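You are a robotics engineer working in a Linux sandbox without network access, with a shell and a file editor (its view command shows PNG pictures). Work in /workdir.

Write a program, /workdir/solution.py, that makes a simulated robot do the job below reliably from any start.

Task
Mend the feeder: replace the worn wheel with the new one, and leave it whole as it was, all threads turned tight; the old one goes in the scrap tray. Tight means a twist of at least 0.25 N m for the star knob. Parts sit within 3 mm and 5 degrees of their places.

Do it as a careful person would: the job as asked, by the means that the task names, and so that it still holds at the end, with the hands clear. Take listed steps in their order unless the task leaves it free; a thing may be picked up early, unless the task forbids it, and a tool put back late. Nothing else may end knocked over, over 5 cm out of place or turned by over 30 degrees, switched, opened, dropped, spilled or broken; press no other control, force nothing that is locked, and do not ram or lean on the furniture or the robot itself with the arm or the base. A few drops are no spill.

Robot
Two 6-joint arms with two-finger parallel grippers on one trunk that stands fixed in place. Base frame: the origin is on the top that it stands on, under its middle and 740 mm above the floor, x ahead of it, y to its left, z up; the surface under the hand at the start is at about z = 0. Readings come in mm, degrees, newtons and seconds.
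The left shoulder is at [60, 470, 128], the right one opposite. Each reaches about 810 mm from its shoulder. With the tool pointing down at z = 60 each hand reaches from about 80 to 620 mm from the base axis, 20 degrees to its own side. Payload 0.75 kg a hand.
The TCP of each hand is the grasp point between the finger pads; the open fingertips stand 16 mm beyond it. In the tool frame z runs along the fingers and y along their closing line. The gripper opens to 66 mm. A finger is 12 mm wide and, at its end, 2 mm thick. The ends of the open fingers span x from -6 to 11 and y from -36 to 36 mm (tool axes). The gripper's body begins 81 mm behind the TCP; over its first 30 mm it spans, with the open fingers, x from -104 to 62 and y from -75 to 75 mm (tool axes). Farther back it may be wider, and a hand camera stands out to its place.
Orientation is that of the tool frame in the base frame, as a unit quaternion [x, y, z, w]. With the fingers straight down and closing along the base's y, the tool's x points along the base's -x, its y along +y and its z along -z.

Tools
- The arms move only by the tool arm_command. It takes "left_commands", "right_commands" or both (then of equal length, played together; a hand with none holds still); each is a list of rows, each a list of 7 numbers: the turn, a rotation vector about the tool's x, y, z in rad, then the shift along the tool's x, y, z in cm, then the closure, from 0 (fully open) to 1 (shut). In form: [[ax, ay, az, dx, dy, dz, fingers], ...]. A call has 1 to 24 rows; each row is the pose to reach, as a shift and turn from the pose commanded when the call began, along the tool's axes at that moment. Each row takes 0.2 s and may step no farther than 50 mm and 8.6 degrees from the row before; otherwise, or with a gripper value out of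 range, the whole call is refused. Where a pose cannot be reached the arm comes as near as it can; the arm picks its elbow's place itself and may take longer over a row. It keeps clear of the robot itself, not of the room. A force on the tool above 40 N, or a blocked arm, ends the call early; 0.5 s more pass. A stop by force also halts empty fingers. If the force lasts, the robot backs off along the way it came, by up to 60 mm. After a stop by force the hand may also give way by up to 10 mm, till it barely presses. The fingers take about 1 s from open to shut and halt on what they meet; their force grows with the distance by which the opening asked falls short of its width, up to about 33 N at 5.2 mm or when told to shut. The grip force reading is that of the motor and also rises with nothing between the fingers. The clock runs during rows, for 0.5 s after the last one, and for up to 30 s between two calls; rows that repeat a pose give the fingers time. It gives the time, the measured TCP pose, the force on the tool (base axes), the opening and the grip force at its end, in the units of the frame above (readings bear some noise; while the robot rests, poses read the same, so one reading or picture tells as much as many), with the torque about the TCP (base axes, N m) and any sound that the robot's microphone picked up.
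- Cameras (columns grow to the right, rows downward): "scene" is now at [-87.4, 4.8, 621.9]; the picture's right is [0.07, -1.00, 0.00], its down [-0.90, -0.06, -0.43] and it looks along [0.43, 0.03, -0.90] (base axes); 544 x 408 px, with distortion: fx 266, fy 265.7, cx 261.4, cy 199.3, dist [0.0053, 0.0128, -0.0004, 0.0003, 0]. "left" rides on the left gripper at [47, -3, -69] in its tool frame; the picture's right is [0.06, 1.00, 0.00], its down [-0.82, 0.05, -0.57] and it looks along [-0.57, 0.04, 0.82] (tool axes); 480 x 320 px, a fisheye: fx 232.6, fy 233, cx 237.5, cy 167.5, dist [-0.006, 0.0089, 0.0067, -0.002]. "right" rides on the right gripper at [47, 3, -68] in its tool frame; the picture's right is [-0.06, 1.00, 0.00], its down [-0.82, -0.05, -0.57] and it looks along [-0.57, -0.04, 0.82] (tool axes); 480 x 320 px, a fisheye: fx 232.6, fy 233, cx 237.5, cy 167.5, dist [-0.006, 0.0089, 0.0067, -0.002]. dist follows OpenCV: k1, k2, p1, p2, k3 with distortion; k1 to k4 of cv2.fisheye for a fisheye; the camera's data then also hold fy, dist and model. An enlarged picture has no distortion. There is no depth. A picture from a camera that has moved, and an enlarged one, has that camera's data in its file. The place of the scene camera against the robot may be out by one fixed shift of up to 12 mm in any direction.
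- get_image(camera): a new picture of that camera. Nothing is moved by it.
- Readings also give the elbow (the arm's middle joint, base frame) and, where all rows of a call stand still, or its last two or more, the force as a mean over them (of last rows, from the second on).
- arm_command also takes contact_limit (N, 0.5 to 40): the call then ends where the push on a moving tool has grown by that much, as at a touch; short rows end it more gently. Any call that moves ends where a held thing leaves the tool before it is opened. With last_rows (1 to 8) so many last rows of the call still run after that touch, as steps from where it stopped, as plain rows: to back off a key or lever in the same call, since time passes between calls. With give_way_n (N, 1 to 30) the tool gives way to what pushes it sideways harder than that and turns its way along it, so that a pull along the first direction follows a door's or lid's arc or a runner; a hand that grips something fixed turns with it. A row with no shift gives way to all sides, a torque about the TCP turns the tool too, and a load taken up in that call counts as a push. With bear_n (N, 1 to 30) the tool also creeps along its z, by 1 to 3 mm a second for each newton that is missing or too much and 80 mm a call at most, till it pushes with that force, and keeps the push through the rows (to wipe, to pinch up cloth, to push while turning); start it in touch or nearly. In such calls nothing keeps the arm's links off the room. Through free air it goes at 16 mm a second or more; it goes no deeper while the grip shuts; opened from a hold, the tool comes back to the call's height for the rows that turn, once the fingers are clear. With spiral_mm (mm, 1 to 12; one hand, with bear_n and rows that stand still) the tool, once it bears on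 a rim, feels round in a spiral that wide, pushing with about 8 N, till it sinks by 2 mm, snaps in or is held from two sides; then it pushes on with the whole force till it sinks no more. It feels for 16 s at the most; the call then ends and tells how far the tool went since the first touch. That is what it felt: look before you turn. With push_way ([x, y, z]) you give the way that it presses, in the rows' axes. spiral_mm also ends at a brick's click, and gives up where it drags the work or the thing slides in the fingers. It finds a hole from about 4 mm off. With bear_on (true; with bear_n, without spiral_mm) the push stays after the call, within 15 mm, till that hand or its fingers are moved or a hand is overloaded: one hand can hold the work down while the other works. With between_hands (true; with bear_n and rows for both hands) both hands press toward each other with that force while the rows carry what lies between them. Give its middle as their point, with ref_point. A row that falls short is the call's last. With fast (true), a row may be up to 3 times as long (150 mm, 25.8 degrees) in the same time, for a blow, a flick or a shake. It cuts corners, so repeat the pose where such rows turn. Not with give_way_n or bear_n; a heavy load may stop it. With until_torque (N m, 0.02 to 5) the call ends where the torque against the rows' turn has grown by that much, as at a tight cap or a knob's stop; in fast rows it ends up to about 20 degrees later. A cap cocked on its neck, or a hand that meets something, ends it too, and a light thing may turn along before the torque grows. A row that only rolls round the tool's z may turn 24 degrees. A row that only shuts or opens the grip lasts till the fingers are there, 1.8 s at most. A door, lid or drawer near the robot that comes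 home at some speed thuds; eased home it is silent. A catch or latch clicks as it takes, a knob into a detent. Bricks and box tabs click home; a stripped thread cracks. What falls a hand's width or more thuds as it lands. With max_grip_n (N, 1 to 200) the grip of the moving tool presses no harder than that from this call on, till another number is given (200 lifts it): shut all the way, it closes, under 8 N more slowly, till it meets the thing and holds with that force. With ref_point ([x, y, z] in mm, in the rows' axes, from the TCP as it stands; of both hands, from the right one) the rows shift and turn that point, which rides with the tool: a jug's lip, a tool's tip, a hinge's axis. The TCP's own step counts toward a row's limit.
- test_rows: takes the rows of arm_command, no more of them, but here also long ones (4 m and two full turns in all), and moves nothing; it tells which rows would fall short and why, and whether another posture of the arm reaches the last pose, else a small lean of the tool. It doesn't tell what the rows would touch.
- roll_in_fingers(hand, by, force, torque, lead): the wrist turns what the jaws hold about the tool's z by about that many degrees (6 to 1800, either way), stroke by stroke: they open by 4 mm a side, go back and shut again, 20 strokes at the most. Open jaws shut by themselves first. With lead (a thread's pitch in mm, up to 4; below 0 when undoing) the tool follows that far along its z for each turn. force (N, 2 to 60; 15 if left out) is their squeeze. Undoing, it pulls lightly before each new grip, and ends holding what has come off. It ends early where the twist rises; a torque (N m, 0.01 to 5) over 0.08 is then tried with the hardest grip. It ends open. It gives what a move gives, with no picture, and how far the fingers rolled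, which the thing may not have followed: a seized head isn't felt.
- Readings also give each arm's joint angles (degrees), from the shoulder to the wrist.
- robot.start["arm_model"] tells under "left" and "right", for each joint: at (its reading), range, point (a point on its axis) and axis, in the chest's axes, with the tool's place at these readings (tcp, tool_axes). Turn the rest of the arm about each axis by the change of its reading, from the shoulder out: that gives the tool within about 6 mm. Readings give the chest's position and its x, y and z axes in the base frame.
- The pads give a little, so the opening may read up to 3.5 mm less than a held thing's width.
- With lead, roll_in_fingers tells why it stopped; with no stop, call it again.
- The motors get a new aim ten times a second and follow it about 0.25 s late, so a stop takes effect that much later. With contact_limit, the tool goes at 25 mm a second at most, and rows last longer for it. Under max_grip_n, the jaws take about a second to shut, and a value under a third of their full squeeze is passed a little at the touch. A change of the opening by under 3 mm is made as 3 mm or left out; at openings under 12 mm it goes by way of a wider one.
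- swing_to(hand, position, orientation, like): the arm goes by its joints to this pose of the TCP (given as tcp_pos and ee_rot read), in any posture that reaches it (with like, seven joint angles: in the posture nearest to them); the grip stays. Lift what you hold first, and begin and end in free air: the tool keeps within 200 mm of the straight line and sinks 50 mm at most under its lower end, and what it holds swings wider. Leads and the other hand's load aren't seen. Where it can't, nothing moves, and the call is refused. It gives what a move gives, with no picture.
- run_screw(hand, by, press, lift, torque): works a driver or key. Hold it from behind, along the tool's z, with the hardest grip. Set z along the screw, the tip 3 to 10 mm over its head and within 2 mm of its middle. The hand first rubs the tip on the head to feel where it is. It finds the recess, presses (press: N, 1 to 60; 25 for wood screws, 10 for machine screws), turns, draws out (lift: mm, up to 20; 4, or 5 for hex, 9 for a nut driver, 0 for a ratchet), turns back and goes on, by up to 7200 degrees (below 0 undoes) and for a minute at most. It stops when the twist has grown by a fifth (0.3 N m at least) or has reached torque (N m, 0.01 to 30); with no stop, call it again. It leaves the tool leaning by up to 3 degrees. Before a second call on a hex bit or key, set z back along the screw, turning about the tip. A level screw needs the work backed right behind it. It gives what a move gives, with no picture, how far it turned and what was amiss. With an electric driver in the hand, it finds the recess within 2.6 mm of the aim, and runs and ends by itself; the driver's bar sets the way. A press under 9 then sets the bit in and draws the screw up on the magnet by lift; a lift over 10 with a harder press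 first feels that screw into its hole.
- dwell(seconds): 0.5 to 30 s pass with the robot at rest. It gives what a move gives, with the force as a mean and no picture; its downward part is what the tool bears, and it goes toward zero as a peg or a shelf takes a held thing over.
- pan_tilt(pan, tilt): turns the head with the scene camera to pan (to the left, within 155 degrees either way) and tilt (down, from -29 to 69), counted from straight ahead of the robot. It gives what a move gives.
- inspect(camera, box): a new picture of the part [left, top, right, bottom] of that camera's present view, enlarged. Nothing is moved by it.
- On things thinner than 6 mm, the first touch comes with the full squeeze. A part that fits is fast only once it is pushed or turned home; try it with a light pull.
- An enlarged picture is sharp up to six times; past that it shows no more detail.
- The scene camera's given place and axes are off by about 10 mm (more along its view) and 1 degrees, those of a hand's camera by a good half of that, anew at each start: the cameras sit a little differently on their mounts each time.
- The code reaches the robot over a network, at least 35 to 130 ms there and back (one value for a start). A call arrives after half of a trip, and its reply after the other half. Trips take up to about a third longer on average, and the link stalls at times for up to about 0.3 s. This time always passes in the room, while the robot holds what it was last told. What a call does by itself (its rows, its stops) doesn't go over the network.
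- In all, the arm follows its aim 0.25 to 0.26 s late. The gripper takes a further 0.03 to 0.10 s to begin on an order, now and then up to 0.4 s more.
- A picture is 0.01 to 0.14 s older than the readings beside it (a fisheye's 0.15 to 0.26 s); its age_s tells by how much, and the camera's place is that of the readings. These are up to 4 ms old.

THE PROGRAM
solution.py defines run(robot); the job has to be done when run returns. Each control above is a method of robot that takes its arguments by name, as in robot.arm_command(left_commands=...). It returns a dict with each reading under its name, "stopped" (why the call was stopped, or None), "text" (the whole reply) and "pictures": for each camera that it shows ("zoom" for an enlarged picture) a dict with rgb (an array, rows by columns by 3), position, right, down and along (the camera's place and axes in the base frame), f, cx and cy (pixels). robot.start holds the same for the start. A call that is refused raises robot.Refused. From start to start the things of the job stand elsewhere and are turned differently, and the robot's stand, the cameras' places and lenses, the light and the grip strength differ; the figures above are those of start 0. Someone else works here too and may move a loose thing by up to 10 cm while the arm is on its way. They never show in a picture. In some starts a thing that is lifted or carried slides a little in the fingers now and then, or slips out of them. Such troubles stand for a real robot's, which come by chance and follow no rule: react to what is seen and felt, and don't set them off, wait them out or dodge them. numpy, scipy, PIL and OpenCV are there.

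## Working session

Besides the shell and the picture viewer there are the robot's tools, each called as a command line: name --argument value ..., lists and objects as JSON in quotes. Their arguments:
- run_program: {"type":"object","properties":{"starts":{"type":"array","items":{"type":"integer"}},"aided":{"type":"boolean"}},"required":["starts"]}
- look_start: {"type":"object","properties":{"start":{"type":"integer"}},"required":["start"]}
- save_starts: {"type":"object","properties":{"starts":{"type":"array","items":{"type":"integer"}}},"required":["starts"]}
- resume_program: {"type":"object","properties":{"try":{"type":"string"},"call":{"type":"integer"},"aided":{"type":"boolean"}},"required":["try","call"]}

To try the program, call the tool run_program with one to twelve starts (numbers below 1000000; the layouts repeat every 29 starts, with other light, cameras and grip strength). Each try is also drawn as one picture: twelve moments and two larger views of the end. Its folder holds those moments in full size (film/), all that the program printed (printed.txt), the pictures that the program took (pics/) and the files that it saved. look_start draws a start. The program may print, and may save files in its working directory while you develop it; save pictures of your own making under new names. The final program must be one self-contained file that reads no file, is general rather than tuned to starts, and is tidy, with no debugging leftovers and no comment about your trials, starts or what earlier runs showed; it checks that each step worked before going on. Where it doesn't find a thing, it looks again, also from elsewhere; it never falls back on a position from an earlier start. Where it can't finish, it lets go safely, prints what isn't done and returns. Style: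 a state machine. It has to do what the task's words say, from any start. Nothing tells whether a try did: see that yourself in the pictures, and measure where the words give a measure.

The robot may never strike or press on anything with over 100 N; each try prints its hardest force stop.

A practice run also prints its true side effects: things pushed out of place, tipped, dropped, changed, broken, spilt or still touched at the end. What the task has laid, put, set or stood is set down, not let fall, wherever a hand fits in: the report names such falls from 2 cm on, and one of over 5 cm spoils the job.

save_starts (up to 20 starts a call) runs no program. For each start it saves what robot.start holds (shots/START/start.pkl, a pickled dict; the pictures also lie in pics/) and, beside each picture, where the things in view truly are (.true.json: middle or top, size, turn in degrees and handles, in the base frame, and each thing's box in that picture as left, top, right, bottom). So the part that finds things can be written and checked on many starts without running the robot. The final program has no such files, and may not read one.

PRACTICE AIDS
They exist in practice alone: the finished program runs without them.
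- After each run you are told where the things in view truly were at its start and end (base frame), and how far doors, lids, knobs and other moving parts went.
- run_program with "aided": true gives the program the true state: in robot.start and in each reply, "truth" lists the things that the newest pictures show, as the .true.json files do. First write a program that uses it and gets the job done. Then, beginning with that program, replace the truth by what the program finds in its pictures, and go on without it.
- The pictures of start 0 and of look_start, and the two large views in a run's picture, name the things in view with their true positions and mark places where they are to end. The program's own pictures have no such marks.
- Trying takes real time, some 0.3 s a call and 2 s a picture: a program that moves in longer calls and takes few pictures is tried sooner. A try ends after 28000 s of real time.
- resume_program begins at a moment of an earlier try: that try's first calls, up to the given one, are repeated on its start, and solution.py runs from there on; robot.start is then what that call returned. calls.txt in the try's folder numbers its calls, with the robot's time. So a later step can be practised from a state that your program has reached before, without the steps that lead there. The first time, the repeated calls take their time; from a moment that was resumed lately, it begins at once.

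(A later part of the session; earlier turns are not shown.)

```bash
cd /workdir; wc -l src/*.py; cat src/a_geometry.py src/e_arm.py
```

```text
  126 src/a_geometry.py
  287 src/b_vision.py
  213 src/c_models.py
  150 src/d_cameras.py
  320 src/e_arm.py
  239 src/f_bench.py
  569 src/g_job.py
 1904 total
"""Mend the strap feeder: knob off, bridge plate off, worn wheel to the tray, new wheel on, plate on, knob tight.

The scene camera gives a map of the bench. The hand cameras fit outline models to the feeder and the parts, and
these fits correct the arms' readings, so that each part is set by sight and then lowered by feel.
Lengths are in mm, angles in degrees unless said otherwise, poses are 4 x 4 matrices.
"""

from collections import Counter
from enum import Enum

import cv2
import numpy as np
from scipy.optimize import least_squares
from scipy.spatial import ConvexHull
from scipy.spatial.transform import Rotation

inv = np.linalg.inv
norm = np.linalg.norm
UP = np.array([0.0, 0.0, 1.0])
SAME = np.eye(4)


class Trouble(Exception):
    """A step did not work as it should."""


# ---------------------------------------------------------------- poses

def rot(vector):
    return Rotation.from_rotvec(vector).as_matrix()


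def rotvec(matrix):
    return Rotation.from_matrix(matrix).as_rotvec()


def squared(matrix):
    """The rotation nearest to a matrix."""
    return Rotation.from_matrix(matrix).as_matrix()


def pose(position=(0, 0, 0), rotation=np.eye(3)):
    T = np.eye(4)
    T[:3, :3], T[:3, 3] = rotation, position
    return T


def flat(x=0.0, y=0.0, z=0.0, yaw=0.0):
    """An upright pose."""
    c, s = np.cos(np.radians(yaw)), np.sin(np.radians(yaw))
    return np.array([[c, -s, 0, x], [s, c, 0, y], [0, 0, 1, z], [0, 0, 0, 1]])


def downward(x, y, z, yaw):
    """A tool pose with the fingers down and the camera's side towards yaw."""
    return flat(x, y, z, yaw) @ np.diag([1.0, -1.0, -1.0, 1.0])


def raised(T, height):
    return flat(z=height) @ T


def backed(tool, distance):
    """A tool pose drawn back along its fingers."""
    return tool @ flat(z=-distance)


def yaw_of(T):
    return np.degrees(np.arctan2(T[..., 1, 0], T[..., 0, 0]))


def tilt_of(T):
    """How far the pose's z leans from straight up."""
    return np.degrees(np.arccos(np.clip(T[..., 2, 2], -1, 1)))


def levelled(T, z=0.0):
    return flat(T[0, 3], T[1, 3], z, yaw_of(T))


def apart(A, B):
    """The level distance between poses."""
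    return norm(A[..., :2, 3] - B[..., :2, 3], axis=-1)


def wrap(degrees, period=360.0):
    return (degrees + period / 2) % period - period / 2


def carry(T, points):
    """Points of a frame, in the outer frame; for one pose or an array of them."""
    return np.asarray(points, float) @ np.swapaxes(T[..., :3, :3], -1, -2) + T[..., None, :3, 3]


def gap(A, B):
    """The shift and the turn (rad) from pose A to pose B, along the outer axes."""
    return np.r_[B[:3, 3] - A[:3, 3], rotvec(B[:3, :3] @ A[:3, :3].T)]


def nudged(T, step):
    """The inverse of gap."""
    return pose(T[:3, 3] + step[:3], rot(step[3:]) @ T[:3, :3])


def unit(vectors):
    return vectors / np.maximum(norm(vectors, axis=-1, keepdims=True), 1e-9)


def spread(mm, degrees):
    """A covariance of a pose, from standard deviations (one or three of each)."""
    return np.diag(np.r_[np.ones(3) * mm, np.ones(3) * np.radians(degrees)] ** 2)


def turned(covariance, T):
    """A pose's covariance along the axes of T, from that along the outer axes."""
    turn = np.kron(np.eye(2), T[:3, :3].T)
    return turn @ covariance @ turn.T


def excess(value, free, scale):
    """A cost that is nil up to free and one at scale beyond it."""
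    return (np.maximum(value - free, 0) / scale) ** 2


def cheapest(costs):
    return np.unravel_index(np.argmin(costs), np.shape(costs))


# ---------------------------------------------------------------- an arm

JOINTS = [0, 1, 3, 4, 5, 6]
LEVER = np.array([1, 1, 1, 200, 200, 200])
IN_DEGREES = np.r_[np.ones(3), np.degrees(np.ones(3))]
WRIST_TO_TCP, LINK, FULL_STRETCH = 200.0, 303.0, 600.0
# Tolerances: for a slide, and for poses (x, y, z and the turns about them).
ARRIVED = 0.8
FINE, FAIR = np.array([0.6, 0.6, 1.5, 0.6, 0.6, 0.7]), np.array([1.2, 1.2, 1.5, 1.2, 1.2, 3.0])


def bridged(poses, mm=48.0):
    """The poses after the first, with more in between where a step is too long for one row."""
    rows = []
    for a, b in zip(poses, poses[1:]):
        way = gap(a, b)
        count = int(np.ceil(max(norm(way[:3]) / mm, np.degrees(norm(way[3:])) / 8.3, 1)))
        rows += [nudged(a, way * k / count) for k in range(1, count + 1)]
    return rows


class Chain:
    """The kinematics of an arm."""

    def __init__(self, model, chest):
        self.at = np.radians(model["at"])[JOINTS]
        self.points, self.axes = np.array(model["point"])[JOINTS] + chest, unit(np.array(model["axis"])[JOINTS])
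        self.home = pose(np.add(model["tcp"], chest), squared(np.transpose(model["tool_axes"])))
        self.shoulder = self.points[1]

    def forward(self, q):
        """The tool's pose and the Jacobian."""
        T, axes, points = np.eye(4), [], []
        for axis, point, R in zip(self.axes, self.points, rot(self.axes * (q - self.at)[:, None])):
            axes.append(T[:3, :3] @ axis)
            points.append(T[:3, :3] @ point + T[:3, 3])
            T = T @ pose(point - R @ point, R)
        T = T @ self.home
        return T, np.vstack([np.cross(axes, T[:3, 3] - np.array(points)).T, np.transpose(axes)])

    def inverse(self, T, q):
        for _ in range(25):
            reached, jacobian = self.forward(q)
            miss = gap(reached, T) * LEVER
            if norm(miss) < 0.01:
                break
            weighted = jacobian * LEVER[:, None]
            step = np.linalg.solve(weighted.T @ weighted + 4 * np.eye(6), weighted.T @ miss)
            q = q + step * min(1.0, 0.4 / np.abs(step).max())
        return q

    def wrist(self, T):
        """From the shoulder to the wrist."""
        return T[..., :3, 3] - WRIST_TO_TCP * T[..., :3, 2] - self.shoulder

    def forearm(self, T):
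        """The forearm's direction, along the tool's axes."""
        wrist = self.wrist(T)
        along, cosine = unit(wrist), np.minimum(norm(wrist, axis=-1, keepdims=True) / (2 * LINK), 1)
        forearm = cosine * along - np.sqrt(1 - cosine ** 2) * unit(UP - along * along[..., 2:])
        return np.einsum("...ij,...i->...j", T[..., :3, :3], forearm)

    def roll_of(self, T):
        """The last joint's angle; at zero the camera's side of the tool faces the elbow."""
        forearm = self.forearm(T)
        return np.degrees(np.arctan2(forearm[..., 1], -forearm[..., 0]))

    def bearing(self, position):
        """The yaw of the way from a point to the shoulder."""
        return np.degrees(np.arctan2(*(self.shoulder - position)[1::-1]))

    def yielding(self, T):
        """How far the joints rest short of their commands: by their sag, and by a dead band against their motion."""
        reach = norm(self.wrist(T)[:2])
        return (np.radians([0, -reach / 410, -0.52, 0, 0, 0]),
                np.radians([0.25, 0.28 + reach / 1050, 0.42, 0.18, 0.22, 0.3]))

    def within_reach(self, T):
        wrist = self.wrist(T)
        return pose(T[:3, 3] - unit(wrist) * max(0.0, norm(wrist) - FULL_STRETCH), T[:3, :3])

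    def strain(self, T):
        """A cost for tool poses that stretch, fold, bend or twist the arm."""
        wrist, roll = self.wrist(T), np.abs(self.roll_of(T))
        stretch, bend = norm(wrist, axis=-1), np.degrees(np.arccos(self.forearm(T)[..., 2].clip(-1, 1)))
        return (excess(stretch, 400, 400) + excess(stretch, 565, 28) + excess(stretch, 592, 6)
                + excess(-norm(wrist[..., :2], axis=-1), -220, 90) + excess(np.abs(bend - 75), 42, 4)
                + excess(roll, 0, 500) + excess(roll, 125, 40) + excess(roll, 160, 5))

    def arc(self, start, goal, bow):
        """Poses from start to goal, bowed sideways by so many mm, with the last joint inside its range."""
        way = goal[:3, 3] - start[:3, 3]
        ends = np.array([np.r_[rotvec((inv(downward(0, 0, 0, yaw_of(T))) @ T)[:3, :3]),
                               np.radians(roll + wrap(self.bearing(T[:3, 3]) - yaw_of(T) - roll))]
                         for T in (start, goal) for roll in [self.roll_of(T)]])
        poses = []
        for t in np.linspace(0, 1, int(max(norm(way) / 25, np.degrees(norm(ends[1] - ends[0])) / 7)) + 2):
            position = start[:3, 3] + t * way + 4 * t * (1 - t) * bow * unit(np.cross(UP, way))
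            *lean, turn = ends[0] + t * (ends[1] - ends[0])
            poses.append(downward(*position, self.bearing(position) - np.degrees(turn)) @ pose(rotation=rot(lean)))
        return np.array(poses)


class Arm:
    """One arm with its gripper and camera. Poses are true ones: the readings as corrected by pictures."""

    def __init__(self, robot, side):
        self.robot, self.side = robot, side
        self.chain = Chain(robot.start["arm_model"][side], robot.start["chest position"])
        self.lens = Lens(robot, side)
        self.rest = downward(self.chain.shoulder[0] + 180, self.chain.shoulder[1] * 1.02, 230, 180)
        self.closure, self.width, self.load, self.held = 0.0, 0.0, None, SAME
        self.parked = self.calibrated = self.aim_known = False
        self.drags, self.setbacks = {1: [6.0], -1: [4.0]}, []
        # What separates the true pose from the read one: joint zeros, the base's place, a local rest.
        self.error = np.zeros(16)
        self.doubt = np.diag(np.r_[np.radians([0.8, 0.8, 0.8, 2.5, 2.5, 3.5]), 15, 15, 4, 0.026, np.zeros(6)] ** 2)
        self.read = None
        self.note(robot.start)
        self.aim = self.chain.forward(self.q + self.sag)[0]
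        self.mount = inv(self.read) @ camera_pose(robot.start["pictures"][side])

    # -- readings and their correction

    def note(self, reply):
        read = pose(reply[self.side + "_tcp_pos"], Rotation.from_quat(reply[self.side + "_ee_rot"]).as_matrix())
        if self.read is not None:
            self.doubt[10:, 10:] += spread(0.1, 0.03) * (norm(gap(self.read, read) * IN_DEGREES) + 1)
        self.read = read
        self.q = self.chain.inverse(read, np.radians(reply[self.side + "_joint angles"])[JOINTS])
        self.sag, self.band = self.chain.yielding(read)
        self.opening = reply[self.side + "_finger_gap"]
        self.force, self.torque = np.array(reply[self.side + "_force"]), np.array(reply[self.side + "_torque"])

    def error_terms(self, q):
        T, jacobian = self.chain.forward(q)
        base = np.c_[np.eye(6)[:, :3], np.r_[np.cross(UP, T[:3, 3] - (200, 0, 0)), UP]]
        return np.c_[jacobian, base, np.eye(6)]

    @property
    def tool(self):
        return nudged(self.read, self.error_terms(self.q) @ self.error)

    @property
    def camera(self):
        return self.tool @ self.mount

    def lever_terms(self, T):
        """How the error terms show at a pose, were it to ride with the tool."""
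        shift = np.eye(6)
        shift[:3, 3:] = np.cross(T[:3, 3] - self.tool[:3, 3], np.eye(3))
        return shift @ self.error_terms(self.q)

    def doubt_at(self, T):
        """The covariance with which the camera places a thing that stands at T."""
        return self.lever_terms(T) @ self.doubt @ self.lever_terms(T).T

    def correct(self, fit, known, axes=slice(None)):
        """Learn from a thing that the fit shows and that is known to stand at a pose, along these axes."""
        before = self.error
        for _ in range(2):
            seen = self.camera @ fit.T
            H = self.lever_terms(seen)[axes]
            gain = self.doubt @ H.T @ inv(H @ self.doubt @ H.T + turned(fit.cov, inv(self.camera))[axes][:, axes])
            self.error = before + gain @ (gap(seen, known)[axes] + H @ (self.error - before))
        self.doubt = self.doubt - gain @ H @ self.doubt

    def joints_for(self, T, q):
        """The joint readings near q at which the tool truly stands at T, or as near as it reaches."""
        for _ in range(3):
            q = self.chain.inverse(self.chain.within_reach(nudged(T, -self.error_terms(q) @ self.error)), q)
        return q

    def miss(self, goal):
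        """What is left to go (mm and degrees) for the load, or else for the tool."""
        return gap(self.tool @ self.held, goal) * IN_DEGREES

    # -- commands

    def play(self, aims, **options):
        """Command a list of poses, one a row. Returns whether a limit among the options ended it."""
        for first in range(0, len(aims), 20):
            steps = inv(self.aim) @ aims[first:first + 20]
            rows = np.c_[rotvec(steps[:, :3, :3]), steps[:, :3, 3] / 10, np.full(len(steps), self.closure)]
            reply = self.robot.arm_command(**{self.side + "_commands": rows.tolist()}, **options)
            self.note(reply)
            self.aim, self.parked = self.aim @ steps[-1], False
            stop = reply["stopped"]
            if not stop and "out of reach" in reply["text"] and np.abs(self.lag - self.sag).max() > np.radians(2):
                stop = f"the {self.side} hand cannot go there"
            if stop:
                self.aim, self.aim_known = self.chain.forward(self.q + self.sag)[0], False
                if options and "torque" in stop:
                    return True
                raise Trouble(stop)
        return False

    def regain_aim(self):
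        """Make the commanded pose known again after a stop. To be done in free air."""
        if not self.aim_known:
            angles = np.insert(np.degrees(self.q), 2, 0.0)
            self.note(self.robot.swing_to(hand=self.side, position=self.aim[:3, 3].tolist(), like=angles.tolist(),
                                          orientation=Rotation.from_matrix(self.aim[:3, :3]).as_quat().tolist()))
            self.aim_known = True

    @property
    def lag(self):
        return self.chain.inverse(self.aim, self.q) - self.q

    def command(self, joints):
        """Command these sets of joint angles in turn, and wait at the last."""
        aims = bridged([self.aim] + [self.chain.forward(q)[0] for q in joints])
        self.play(aims + aims[-1:])

    # -- motion

    def follow(self, poses):
        """Go through tool poses, one a row, allowing for the joints' sag and friction."""
        joints, aims, lead = [self.q], [], np.clip((self.lag - self.sag) / self.band, -1, 1)
        for T in poses:
            joints.append(self.joints_for(T, joints[-1]))
            lead = np.clip(lead + (joints[-1] - joints[-2]) / np.radians(0.1), -1, 1)
            sag, band = self.chain.yielding(T)
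            aims.append(joints[-1] + sag + 0.7 * band * lead)
        self.command(aims)

    def move(self, goal, mm=10.0):
        """Bring the load, or else the tool, to a pose in a straight line, by rows of at most so many mm."""
        self.follow(bridged([self.tool, goal @ inv(self.held)], mm))

    def creep(self, goal, tolerance):
        """One small step to a pose, by those joints whose part in it matters for the tolerance."""
        need, lag = self.joints_for(goal @ inv(self.held), self.q) - self.q, self.lag
        effect = norm(self.chain.forward(self.q)[1] * (IN_DEGREES / tolerance)[:, None], axis=0)
        need = need * (np.abs(need) * effect > 0.3)
        edge = self.sag + 0.8 * self.band * np.sign(need)
        self.command([self.q + np.where((edge - lag) * need > 0, edge, lag) + 0.8 * need])

    def settle(self, goal, tolerance, tries=8):
        """Close in on a pose, against the joints' friction, till it is within the tolerance or bears on something."""
        for _ in range(tries):
            if norm(self.miss(goal) / tolerance) < 1 or self.force[2] > 15:
                return
            self.creep(goal, tolerance)

    def slide(self, goal, push, mm=3.0, axis=UP):
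        """Go up or down along an axis to a pose by feel, pushing so many newtons beyond the friction.

        Returns the height that is left.
        """
        way = 1 if self.miss(goal)[2] > 0 else -1
        left, drags = way * self.miss(goal)[2], self.drags[way]
        for _ in range(int(left / mm) * 2 + 12):
            if left < ARRIVED:
                break
            self.creep(pose(-way * max(0.0, left - mm) * axis / axis[2]) @ goal, FINE * (2, 2, 1, 1.5, 1.5, 1.5))
            before, left = left, way * self.miss(goal)[2]
            beyond = -way * self.force[2] - np.median(drags[-5:])
            if before - left > mm / 2 and beyond < push + 8:
                drags.append(-way * self.force[2])
            elif beyond > push:
                break
        return left

    def wiggle(self, degrees):
        """Stir with the wrist, keeping the push."""
        centre = self.q + self.lag
        turns = np.linspace(0, 4 * np.pi, 17)
        stir = np.c_[np.zeros((17, 3)), np.cos(turns), np.sin(turns), 2.5 * np.sin(turns * 1.5)] * np.radians(degrees)
        self.command([*(centre + stir), centre])

    def relax(self):
        """Stop pushing."""
        self.command([self.q + np.clip(self.lag, self.sag - 0.6 * self.band, self.sag + 0.6 * self.band)])

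    def roll(self, degrees, step=22.0, **options):
        """Turn about the tool's axis, anticlockwise as seen from above."""
        turns = np.linspace(0, degrees, int(np.ceil(abs(degrees) / step)) + 1)[1:]
        return self.play([self.aim @ flat(yaw=-turn) for turn in turns], **options)

    def grip(self, opening):
        """Set the fingers' opening (0 shuts them) and wait for them."""
        closure = 1 - opening / FULL_OPENING
        if closure != self.closure:
            self.closure = closure
            self.play([self.aim])

    def shut(self, width):
        """Shut the fingers. Returns whether they hold something of this width."""
        self.width = width
        self.grip(0)
        return self.holding

    @property
    def holding(self):
        return self.closure == 1 and abs(self.opening - self.width) < 5

    # -- its shape

    def skin(self):
        """Points on the fingers and on the load, in the tool's frame."""
        points = Fingers(self.opening).skin()
        return np.vstack([points, carry(self.held, np.r_[self.load.foot, self.load.bounds])]) if self.load else points

    def stances(self):
        """Poses in which the load can be rested at the origin: upright, or else as the hand's leans leave it."""
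        if tilt_of(self.held) > 155:
            return SAME[None]
        leans = [(0, pitch, 0) for pitch in range(-48, 49, 8)] + [(0, 0, roll) for roll in (-40, 40)]
        poses = downward(0, 0, 0, 0) @ turnings((0, 0, 0), leans) @ pose(rotation=self.held[:3, :3])
        return np.array([raised(T, -self.load.lowest(T)) for T in poses])

    def blockers(self, thing):
        """What of the hand and its load may hide a thing, in the camera's frame."""
        solids = placed(Fingers(self.opening).hull(), inv(self.mount), 1.0)
        if self.load not in (None, thing):
            solids += placed(self.load.hull, inv(self.mount) @ self.held, 2.0)
        return solids
```

```bash
cd /workdir; cat src/f_bench.py
```

```text
# ---------------------------------------------------------------- the bench

SLANT_A_COST = 8.0  # degrees that a fallen part is left from upright, for each unit of cost
HUNCH_HEIGHT = 22.0  # where the search for a fallen part begins: between the table and the feeder's top


def looked_up(image, points):
    """The values of a grid, or of a stack of grids 10 mm apart, at points."""
    cells = np.clip(np.round((points[..., :2] - GRID_CORNER) / CELL), 0, np.subtract(GRID_SHAPE, 1)).astype(int)
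    levels = (np.clip((points[..., 2] - 4) // 10, 0, len(image) - 1).astype(int),) if image.ndim == 3 else ()
    return image[(*levels, cells[..., 0], cells[..., 1])]


class Room:
    """The free space over the bench, for judging tool poses."""

    def __init__(self, heights):
        self.free = np.array([depth_in(heights <= z) - depth_in(heights > z) for z in range(0, 280, 10)])

    def clearance(self, points):
        return looked_up(self.free, points).min(-1)

    def crowding(self, tools, skin):
        """A cost for tool poses that bring the fingers or the hand close to something, or to the table."""
        fingers, hand = carry(tools, skin), carry(tools, HAND) - 12 * UP
        near = -self.clearance(hand)
        return (excess(-self.clearance(fingers), -14, 9) + excess(-fingers[..., 2].min(-1), -2, 2)
                + excess(near, -45, 30) + excess(near, -12, 6) + excess(-hand[..., 2].min(-1), -14, 6))

    def effort(self, arm, part, tools):
        """A cost for working on a part from these tool poses. Those like ones that led to trouble cost more."""
        alike = sum((apart(tools, T) < 40) & (np.abs(wrap(yaw_of(tools) - yaw_of(T))) < 35) for T in arm.setbacks)
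        return (arm.chain.strain(raised(tools, part.entry + 25)) + excess(180 - tilt_of(tools), 0, 25)
                + self.crowding(tools, Fingers(part.opening).skin()) + 0.6 * alike)


class Bench:
    """Where the things stand, and what room they leave."""

    def __init__(self, arms):
        self.poses, self.seated, self.cornered = {}, {KNOB, PLATE, WORN_WHEEL}, set()
        self.bare, self.clutter = np.zeros(GRID_SHAPE, bool), np.zeros(GRID_SHAPE, np.float32)
        self.robot = np.zeros(GRID_SHAPE, np.float32)
        mast = [(32, z + 70, (-0.45 * z, 0)) for z in range(0, 280, 20)]
        for radius, height, centre in mast + [(60, 200, arm.chain.shoulder[:2]) for arm in arms]:
            paint(self.robot, circle(radius, *centre), height)

    def things(self):
        """The poses of all things whose place is known."""
        seated = {part: self.poses[FEEDER] @ part.seat for part in self.seated} if FEEDER in self.poses else {}
        return {**self.poses, **seated}

    def missing(self):
        return [thing for thing in THINGS if thing not in self.poses and thing not in self.seated]

    def forget(self, thing):
        self.poses.pop(thing, None)
        self.seated.discard(thing)
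        self.cornered.discard(thing)

    def loosen(self, part):
        """Note that a part may have left its seat."""
        self.poses[part] = self.things()[part]
        self.seated.discard(part)

    def seat(self, part):
        self.forget(part)
        self.seated.add(part)

    def in_tray(self, T):
        return TRAY in self.poses and np.all(np.abs((inv(self.poses[TRAY]) @ T)[:2, 3]) < (75, 60))

    def floor(self, thing, T):
        return TRAY.floor if isinstance(thing, Part) and self.in_tray(T) else 0.0

    def stands(self, thing, T):
        """Whether a pose, as seen, is an upright one on the table or in the tray."""
        off = np.abs(carry(T, thing.foot)[:, 2] - self.floor(thing, T)).max()
        return tilt_of(T) < 10 and off < (15 if isinstance(thing, Part) else 50)

    def scrapped(self):
        """Whether the worn wheel lies on the tray's floor."""
        T = self.poses.get(WORN_WHEEL)
        return T is not None and self.in_tray(T @ flat(z=12)) and WORN_WHEEL.lowest(T) < 18

    def astray(self):
        """The parts that lie tilted, on top of something or out of reach of the usual grasps, the highest first."""
        parts = [thing for thing, T in self.poses.items()
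                 if isinstance(thing, Part) and (thing in self.cornered or not self.stands(thing, T))
                 and not (thing is WORN_WHEEL and self.scrapped())]
        return sorted(parts, key=lambda part: -self.poses[part][2, 3])

    # -- seeing

    def sight(self, lens, camera, thing, poses, doubt, blockers=(), loose=True):
        """Fit a thing that is expected at one of these poses, with this covariance, to a new enlarged picture.

        A loose thing may have been turned over or end for end, so its twin poses are tried too. A loose part that
        may lie on top of other things is also tried as if they hid nothing of it.
        """
        expected = inv(camera) @ np.array(poses)
        search = np.clip(2.5 * np.sqrt(doubt.diagonal()[:2].max()), 4.0, 32.0)
        on_top = loose and isinstance(thing, Part) and thing.lowest(poses[0]) > 20
        others = {other: inv(camera) @ P for other, P in self.things().items()
                  if other is not thing and apart(P, poses[0]) < 220}

        def hiding(seen):
            near = {**others, **{part: seen @ part.seat for part in self.seated if thing is FEEDER}}
            solids = [planes for other, P in near.items() for planes in placed(other.hull, P, 1.5)]
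            return [[*blockers]] * int(on_top) + [[*blockers, *solids]]

        shot = lens.shoot(carry(expected, thing.bounds).reshape(-1, 3), search)
        seen = best_fit(thing, shot, expected, turned(doubt, camera), hiding(expected[0])[0], search).T
        fits = [Fit(thing, shot, seen @ twin, seen @ twin, spread(20, 5), solids, 3.0 if n else 1.5)
                for n, twin in enumerate(thing.twins if loose else [SAME]) for solids in hiding(seen)]
        return max(fits, key=lambda fit: fit.merit + 4 * (fit is fits[0]))

    def hunches(self, view, thing):
        """Where a view hints at a thing that may lie anyhow, on the table or on top of something."""
        eye, likely = view.camera[:3, 3], self.clutter < 120
        changed, tinted = view.changed(thing) & likely, view.tinted(thing) & likely
        places = view.patches(thing, changed * (0.7 + 0.5 * tinted), 3) or view.patches(thing, tinted, 2)
        return [pose((eye - T[:3, 3]) * HUNCH_HEIGHT / eye[2]) @ T for T in places]

    def guesses(self, view, thing, hunches):
        """Sets of poses to try for a thing, with their covariance: where it was, upright elsewhere, and fallen."""
        last = self.poses.get(thing)
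        if last is not None:
            yield [last], spread(10, (1, 1, 5) if self.stands(thing, last) else 6)
        for T in view.patches(thing, view.tinted(thing) & (self.clutter < 120), 6):
            yield ([T, T @ flat(yaw=180)] if thing is FEEDER else [T],
                   spread((10, 10, 12), (1, 1, 4 if thing.period >= 180 else 180)))
        for T in hunches if isinstance(thing, Part) else []:
            yield T @ thing.tumbles, spread((13, 13, 20), 20)

    def find(self, view, thing, hunches=()):
        """Look for a thing in a view. Returns whether it was found. The feeder also sets the view's camera right."""
        others = [P for other, P in self.things().items() if other is not thing and isinstance(other, Part)]
        fits = []
        for poses, doubt in self.guesses(view, thing, hunches):
            fit = self.sight(view.lens, view.camera, thing, poses, doubt, view.blockers)
            seen = view.camera @ fit.T
            if isinstance(thing, Part):
                true = fit.likely and -20 < thing.lowest(seen) < 90 and all(norm(gap(seen, P)[:3]) > 12 for P in others)
            else:
                true = fit.good and self.stands(thing, seen)
            if true:
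                fits.append(fit)
                if fit.sure:
                    break
        if not fits:
            return False
        fit = max(fits, key=lambda fit: fit.merit)
        found = self.grounded(thing, view.camera @ fit.T, view.camera[:3, 3])
        if thing is FEEDER:
            view.camera = found @ inv(fit.T)
            found = self.feeder_way(view, found, self.poses.get(FEEDER))
        self.poses[thing] = found
        return True

    def grounded(self, thing, T, eye):
        """A pose seen from afar, moved along the line of sight till the thing rests, if it nearly does."""
        T = levelled(T, T[2, 3]) if self.stands(thing, T) else T
        ray, drop = T[:3, 3] - eye, self.floor(thing, T) - thing.lowest(T)
        return pose(ray * drop / ray[2]) @ T if self.stands(thing, T) or drop > -10 else T

    def feeder_way(self, view, T, last):
        """The feeder's pose with its ends told apart: as before, or else by the knob."""
        if last is None:
            doubt = spread((3, 3, 4), (1, 1, 40))
            shares = [self.sight(view.lens, view.camera, KNOB, [T @ flat(yaw=turn) @ KNOB.seat], doubt).share
                      for turn in (0, 180)]
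            return T @ flat(yaw=180 * np.argmax(shares))
        T = T @ flat(yaw=180 * (abs(wrap(yaw_of(T) - yaw_of(last))) > 90))
        return last if apart(T, last) < 4 and abs(wrap(yaw_of(T) - yaw_of(last))) < 2 else T

    def map_clutter(self, view):
        """Take all that is neither table nor a known thing to rise steeply from its edge."""
        bare, known = view.bare(), np.zeros(GRID_SHAPE, np.uint8)
        for thing, T in self.things().items():
            paint(known, view.silhouette(thing, T), 1)
        apart_from_known = cv2.dilate(known, disc(28)) == 0
        unknown = cv2.morphologyEx(np.uint8(~bare & apart_from_known), cv2.MORPH_OPEN, disc(10))
        unknown = (cv2.morphologyEx(unknown, cv2.MORPH_CLOSE, disc(44)) > 0) & apart_from_known
        self.bare, self.clutter = bare & ~unknown, 2.5 * depth_in(unknown)

    # -- planning

    def heights(self, without=None):
        """How high the known things stand."""
        heights = np.zeros(GRID_SHAPE, np.float32)
        blocks = [corners for thing, T in self.things().items() if thing is not without
                  for corners in (carry(T, corners_of(block)) for block in thing.blocks)]
        for corners in sorted(blocks, key=lambda corners: corners[:, 2].max()):
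            paint(heights, corners, float(np.floor(corners[:, 2].max())))
        return heights

    def room(self, without=None):
        return Room(np.max([self.heights(without), self.clutter, self.robot], 0))

    def route(self, arm, goal):
        """Tool poses that lead to a goal: over the known things, and round the tall ones."""
        start, skin, room = arm.tool, arm.skin(), self.room()
        under = cv2.dilate(self.heights(), disc(28)) + (18 if arm.calibrated else 30)
        routes = []
        for bow in np.array([0, 1, -1, 2, -2]) * min(50.0, apart(start, goal) / 5):
            poses = arm.chain.arc(start, goal, bow)
            points = carry(poses, np.r_[skin, HAND])
            need = (looked_up(under, points) - points[..., 2]).max(1)
            poses[:, 2, 3] += np.maximum(need - apart(poses[:, None], poses), 0).max(1)
            cost = room.crowding(poses, skin) + arm.chain.strain(poses)
            routes.append((cost.max() + cost.mean() + abs(bow) / 300, poses))
        poses = min(routes, key=lambda route: route[0])[1]
        return bridged([start, poses[0]], 15.0) + list(poses[1:]) + bridged([poses[-1], goal], 10.0)

    def spots(self, radius):
        """Places on the bare table that leave this much room."""
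        places = GRID[::4, ::4][depth_in(self.bare & (self.heights() == 0))[::4, ::4] > radius]
        return places[(places[:, 0] > 60) & (places[:, 0] < 450) & (np.abs(places[:, 1]) < 420)]

    def spot_for(self, arm, taker=None):
        """Where the arm had best set its load down: in reach of the taker, or else out of the way."""
        part, room = arm.load, self.room()
        places = self.spots(part.foot[:, 1].max() + 8)
        if not len(places):
            raise Trouble("no free place on the table")
        stances = np.concatenate([flat(yaw=yaw) @ arm.stances() for yaw in range(0, 360, 20)])
        poses = np.array([flat(*place) for place in places])[:, None] @ stances
        foot = carry(poses, part.foot)
        rim = np.minimum(looked_up(depth_in(self.bare), foot).min(-1), room.clearance(foot * (1, 1, 0)))
        cost = (room.effort(arm, part, poses @ inv(arm.held)) + excess(-rim, -60, 50) + excess(-rim, -15, 5)
                + apart(poses, arm.tool) / 800 + part.slant(stances) / SLANT_A_COST)
        if taker:
            cost += room.effort(taker, part, poses[:, :1] @ part.grasps).min(1)[:, None]
        else:
            cost += excess(-np.abs(poses[..., 1, 3]), -150, 200)
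        return poses[cheapest(cost)]
```

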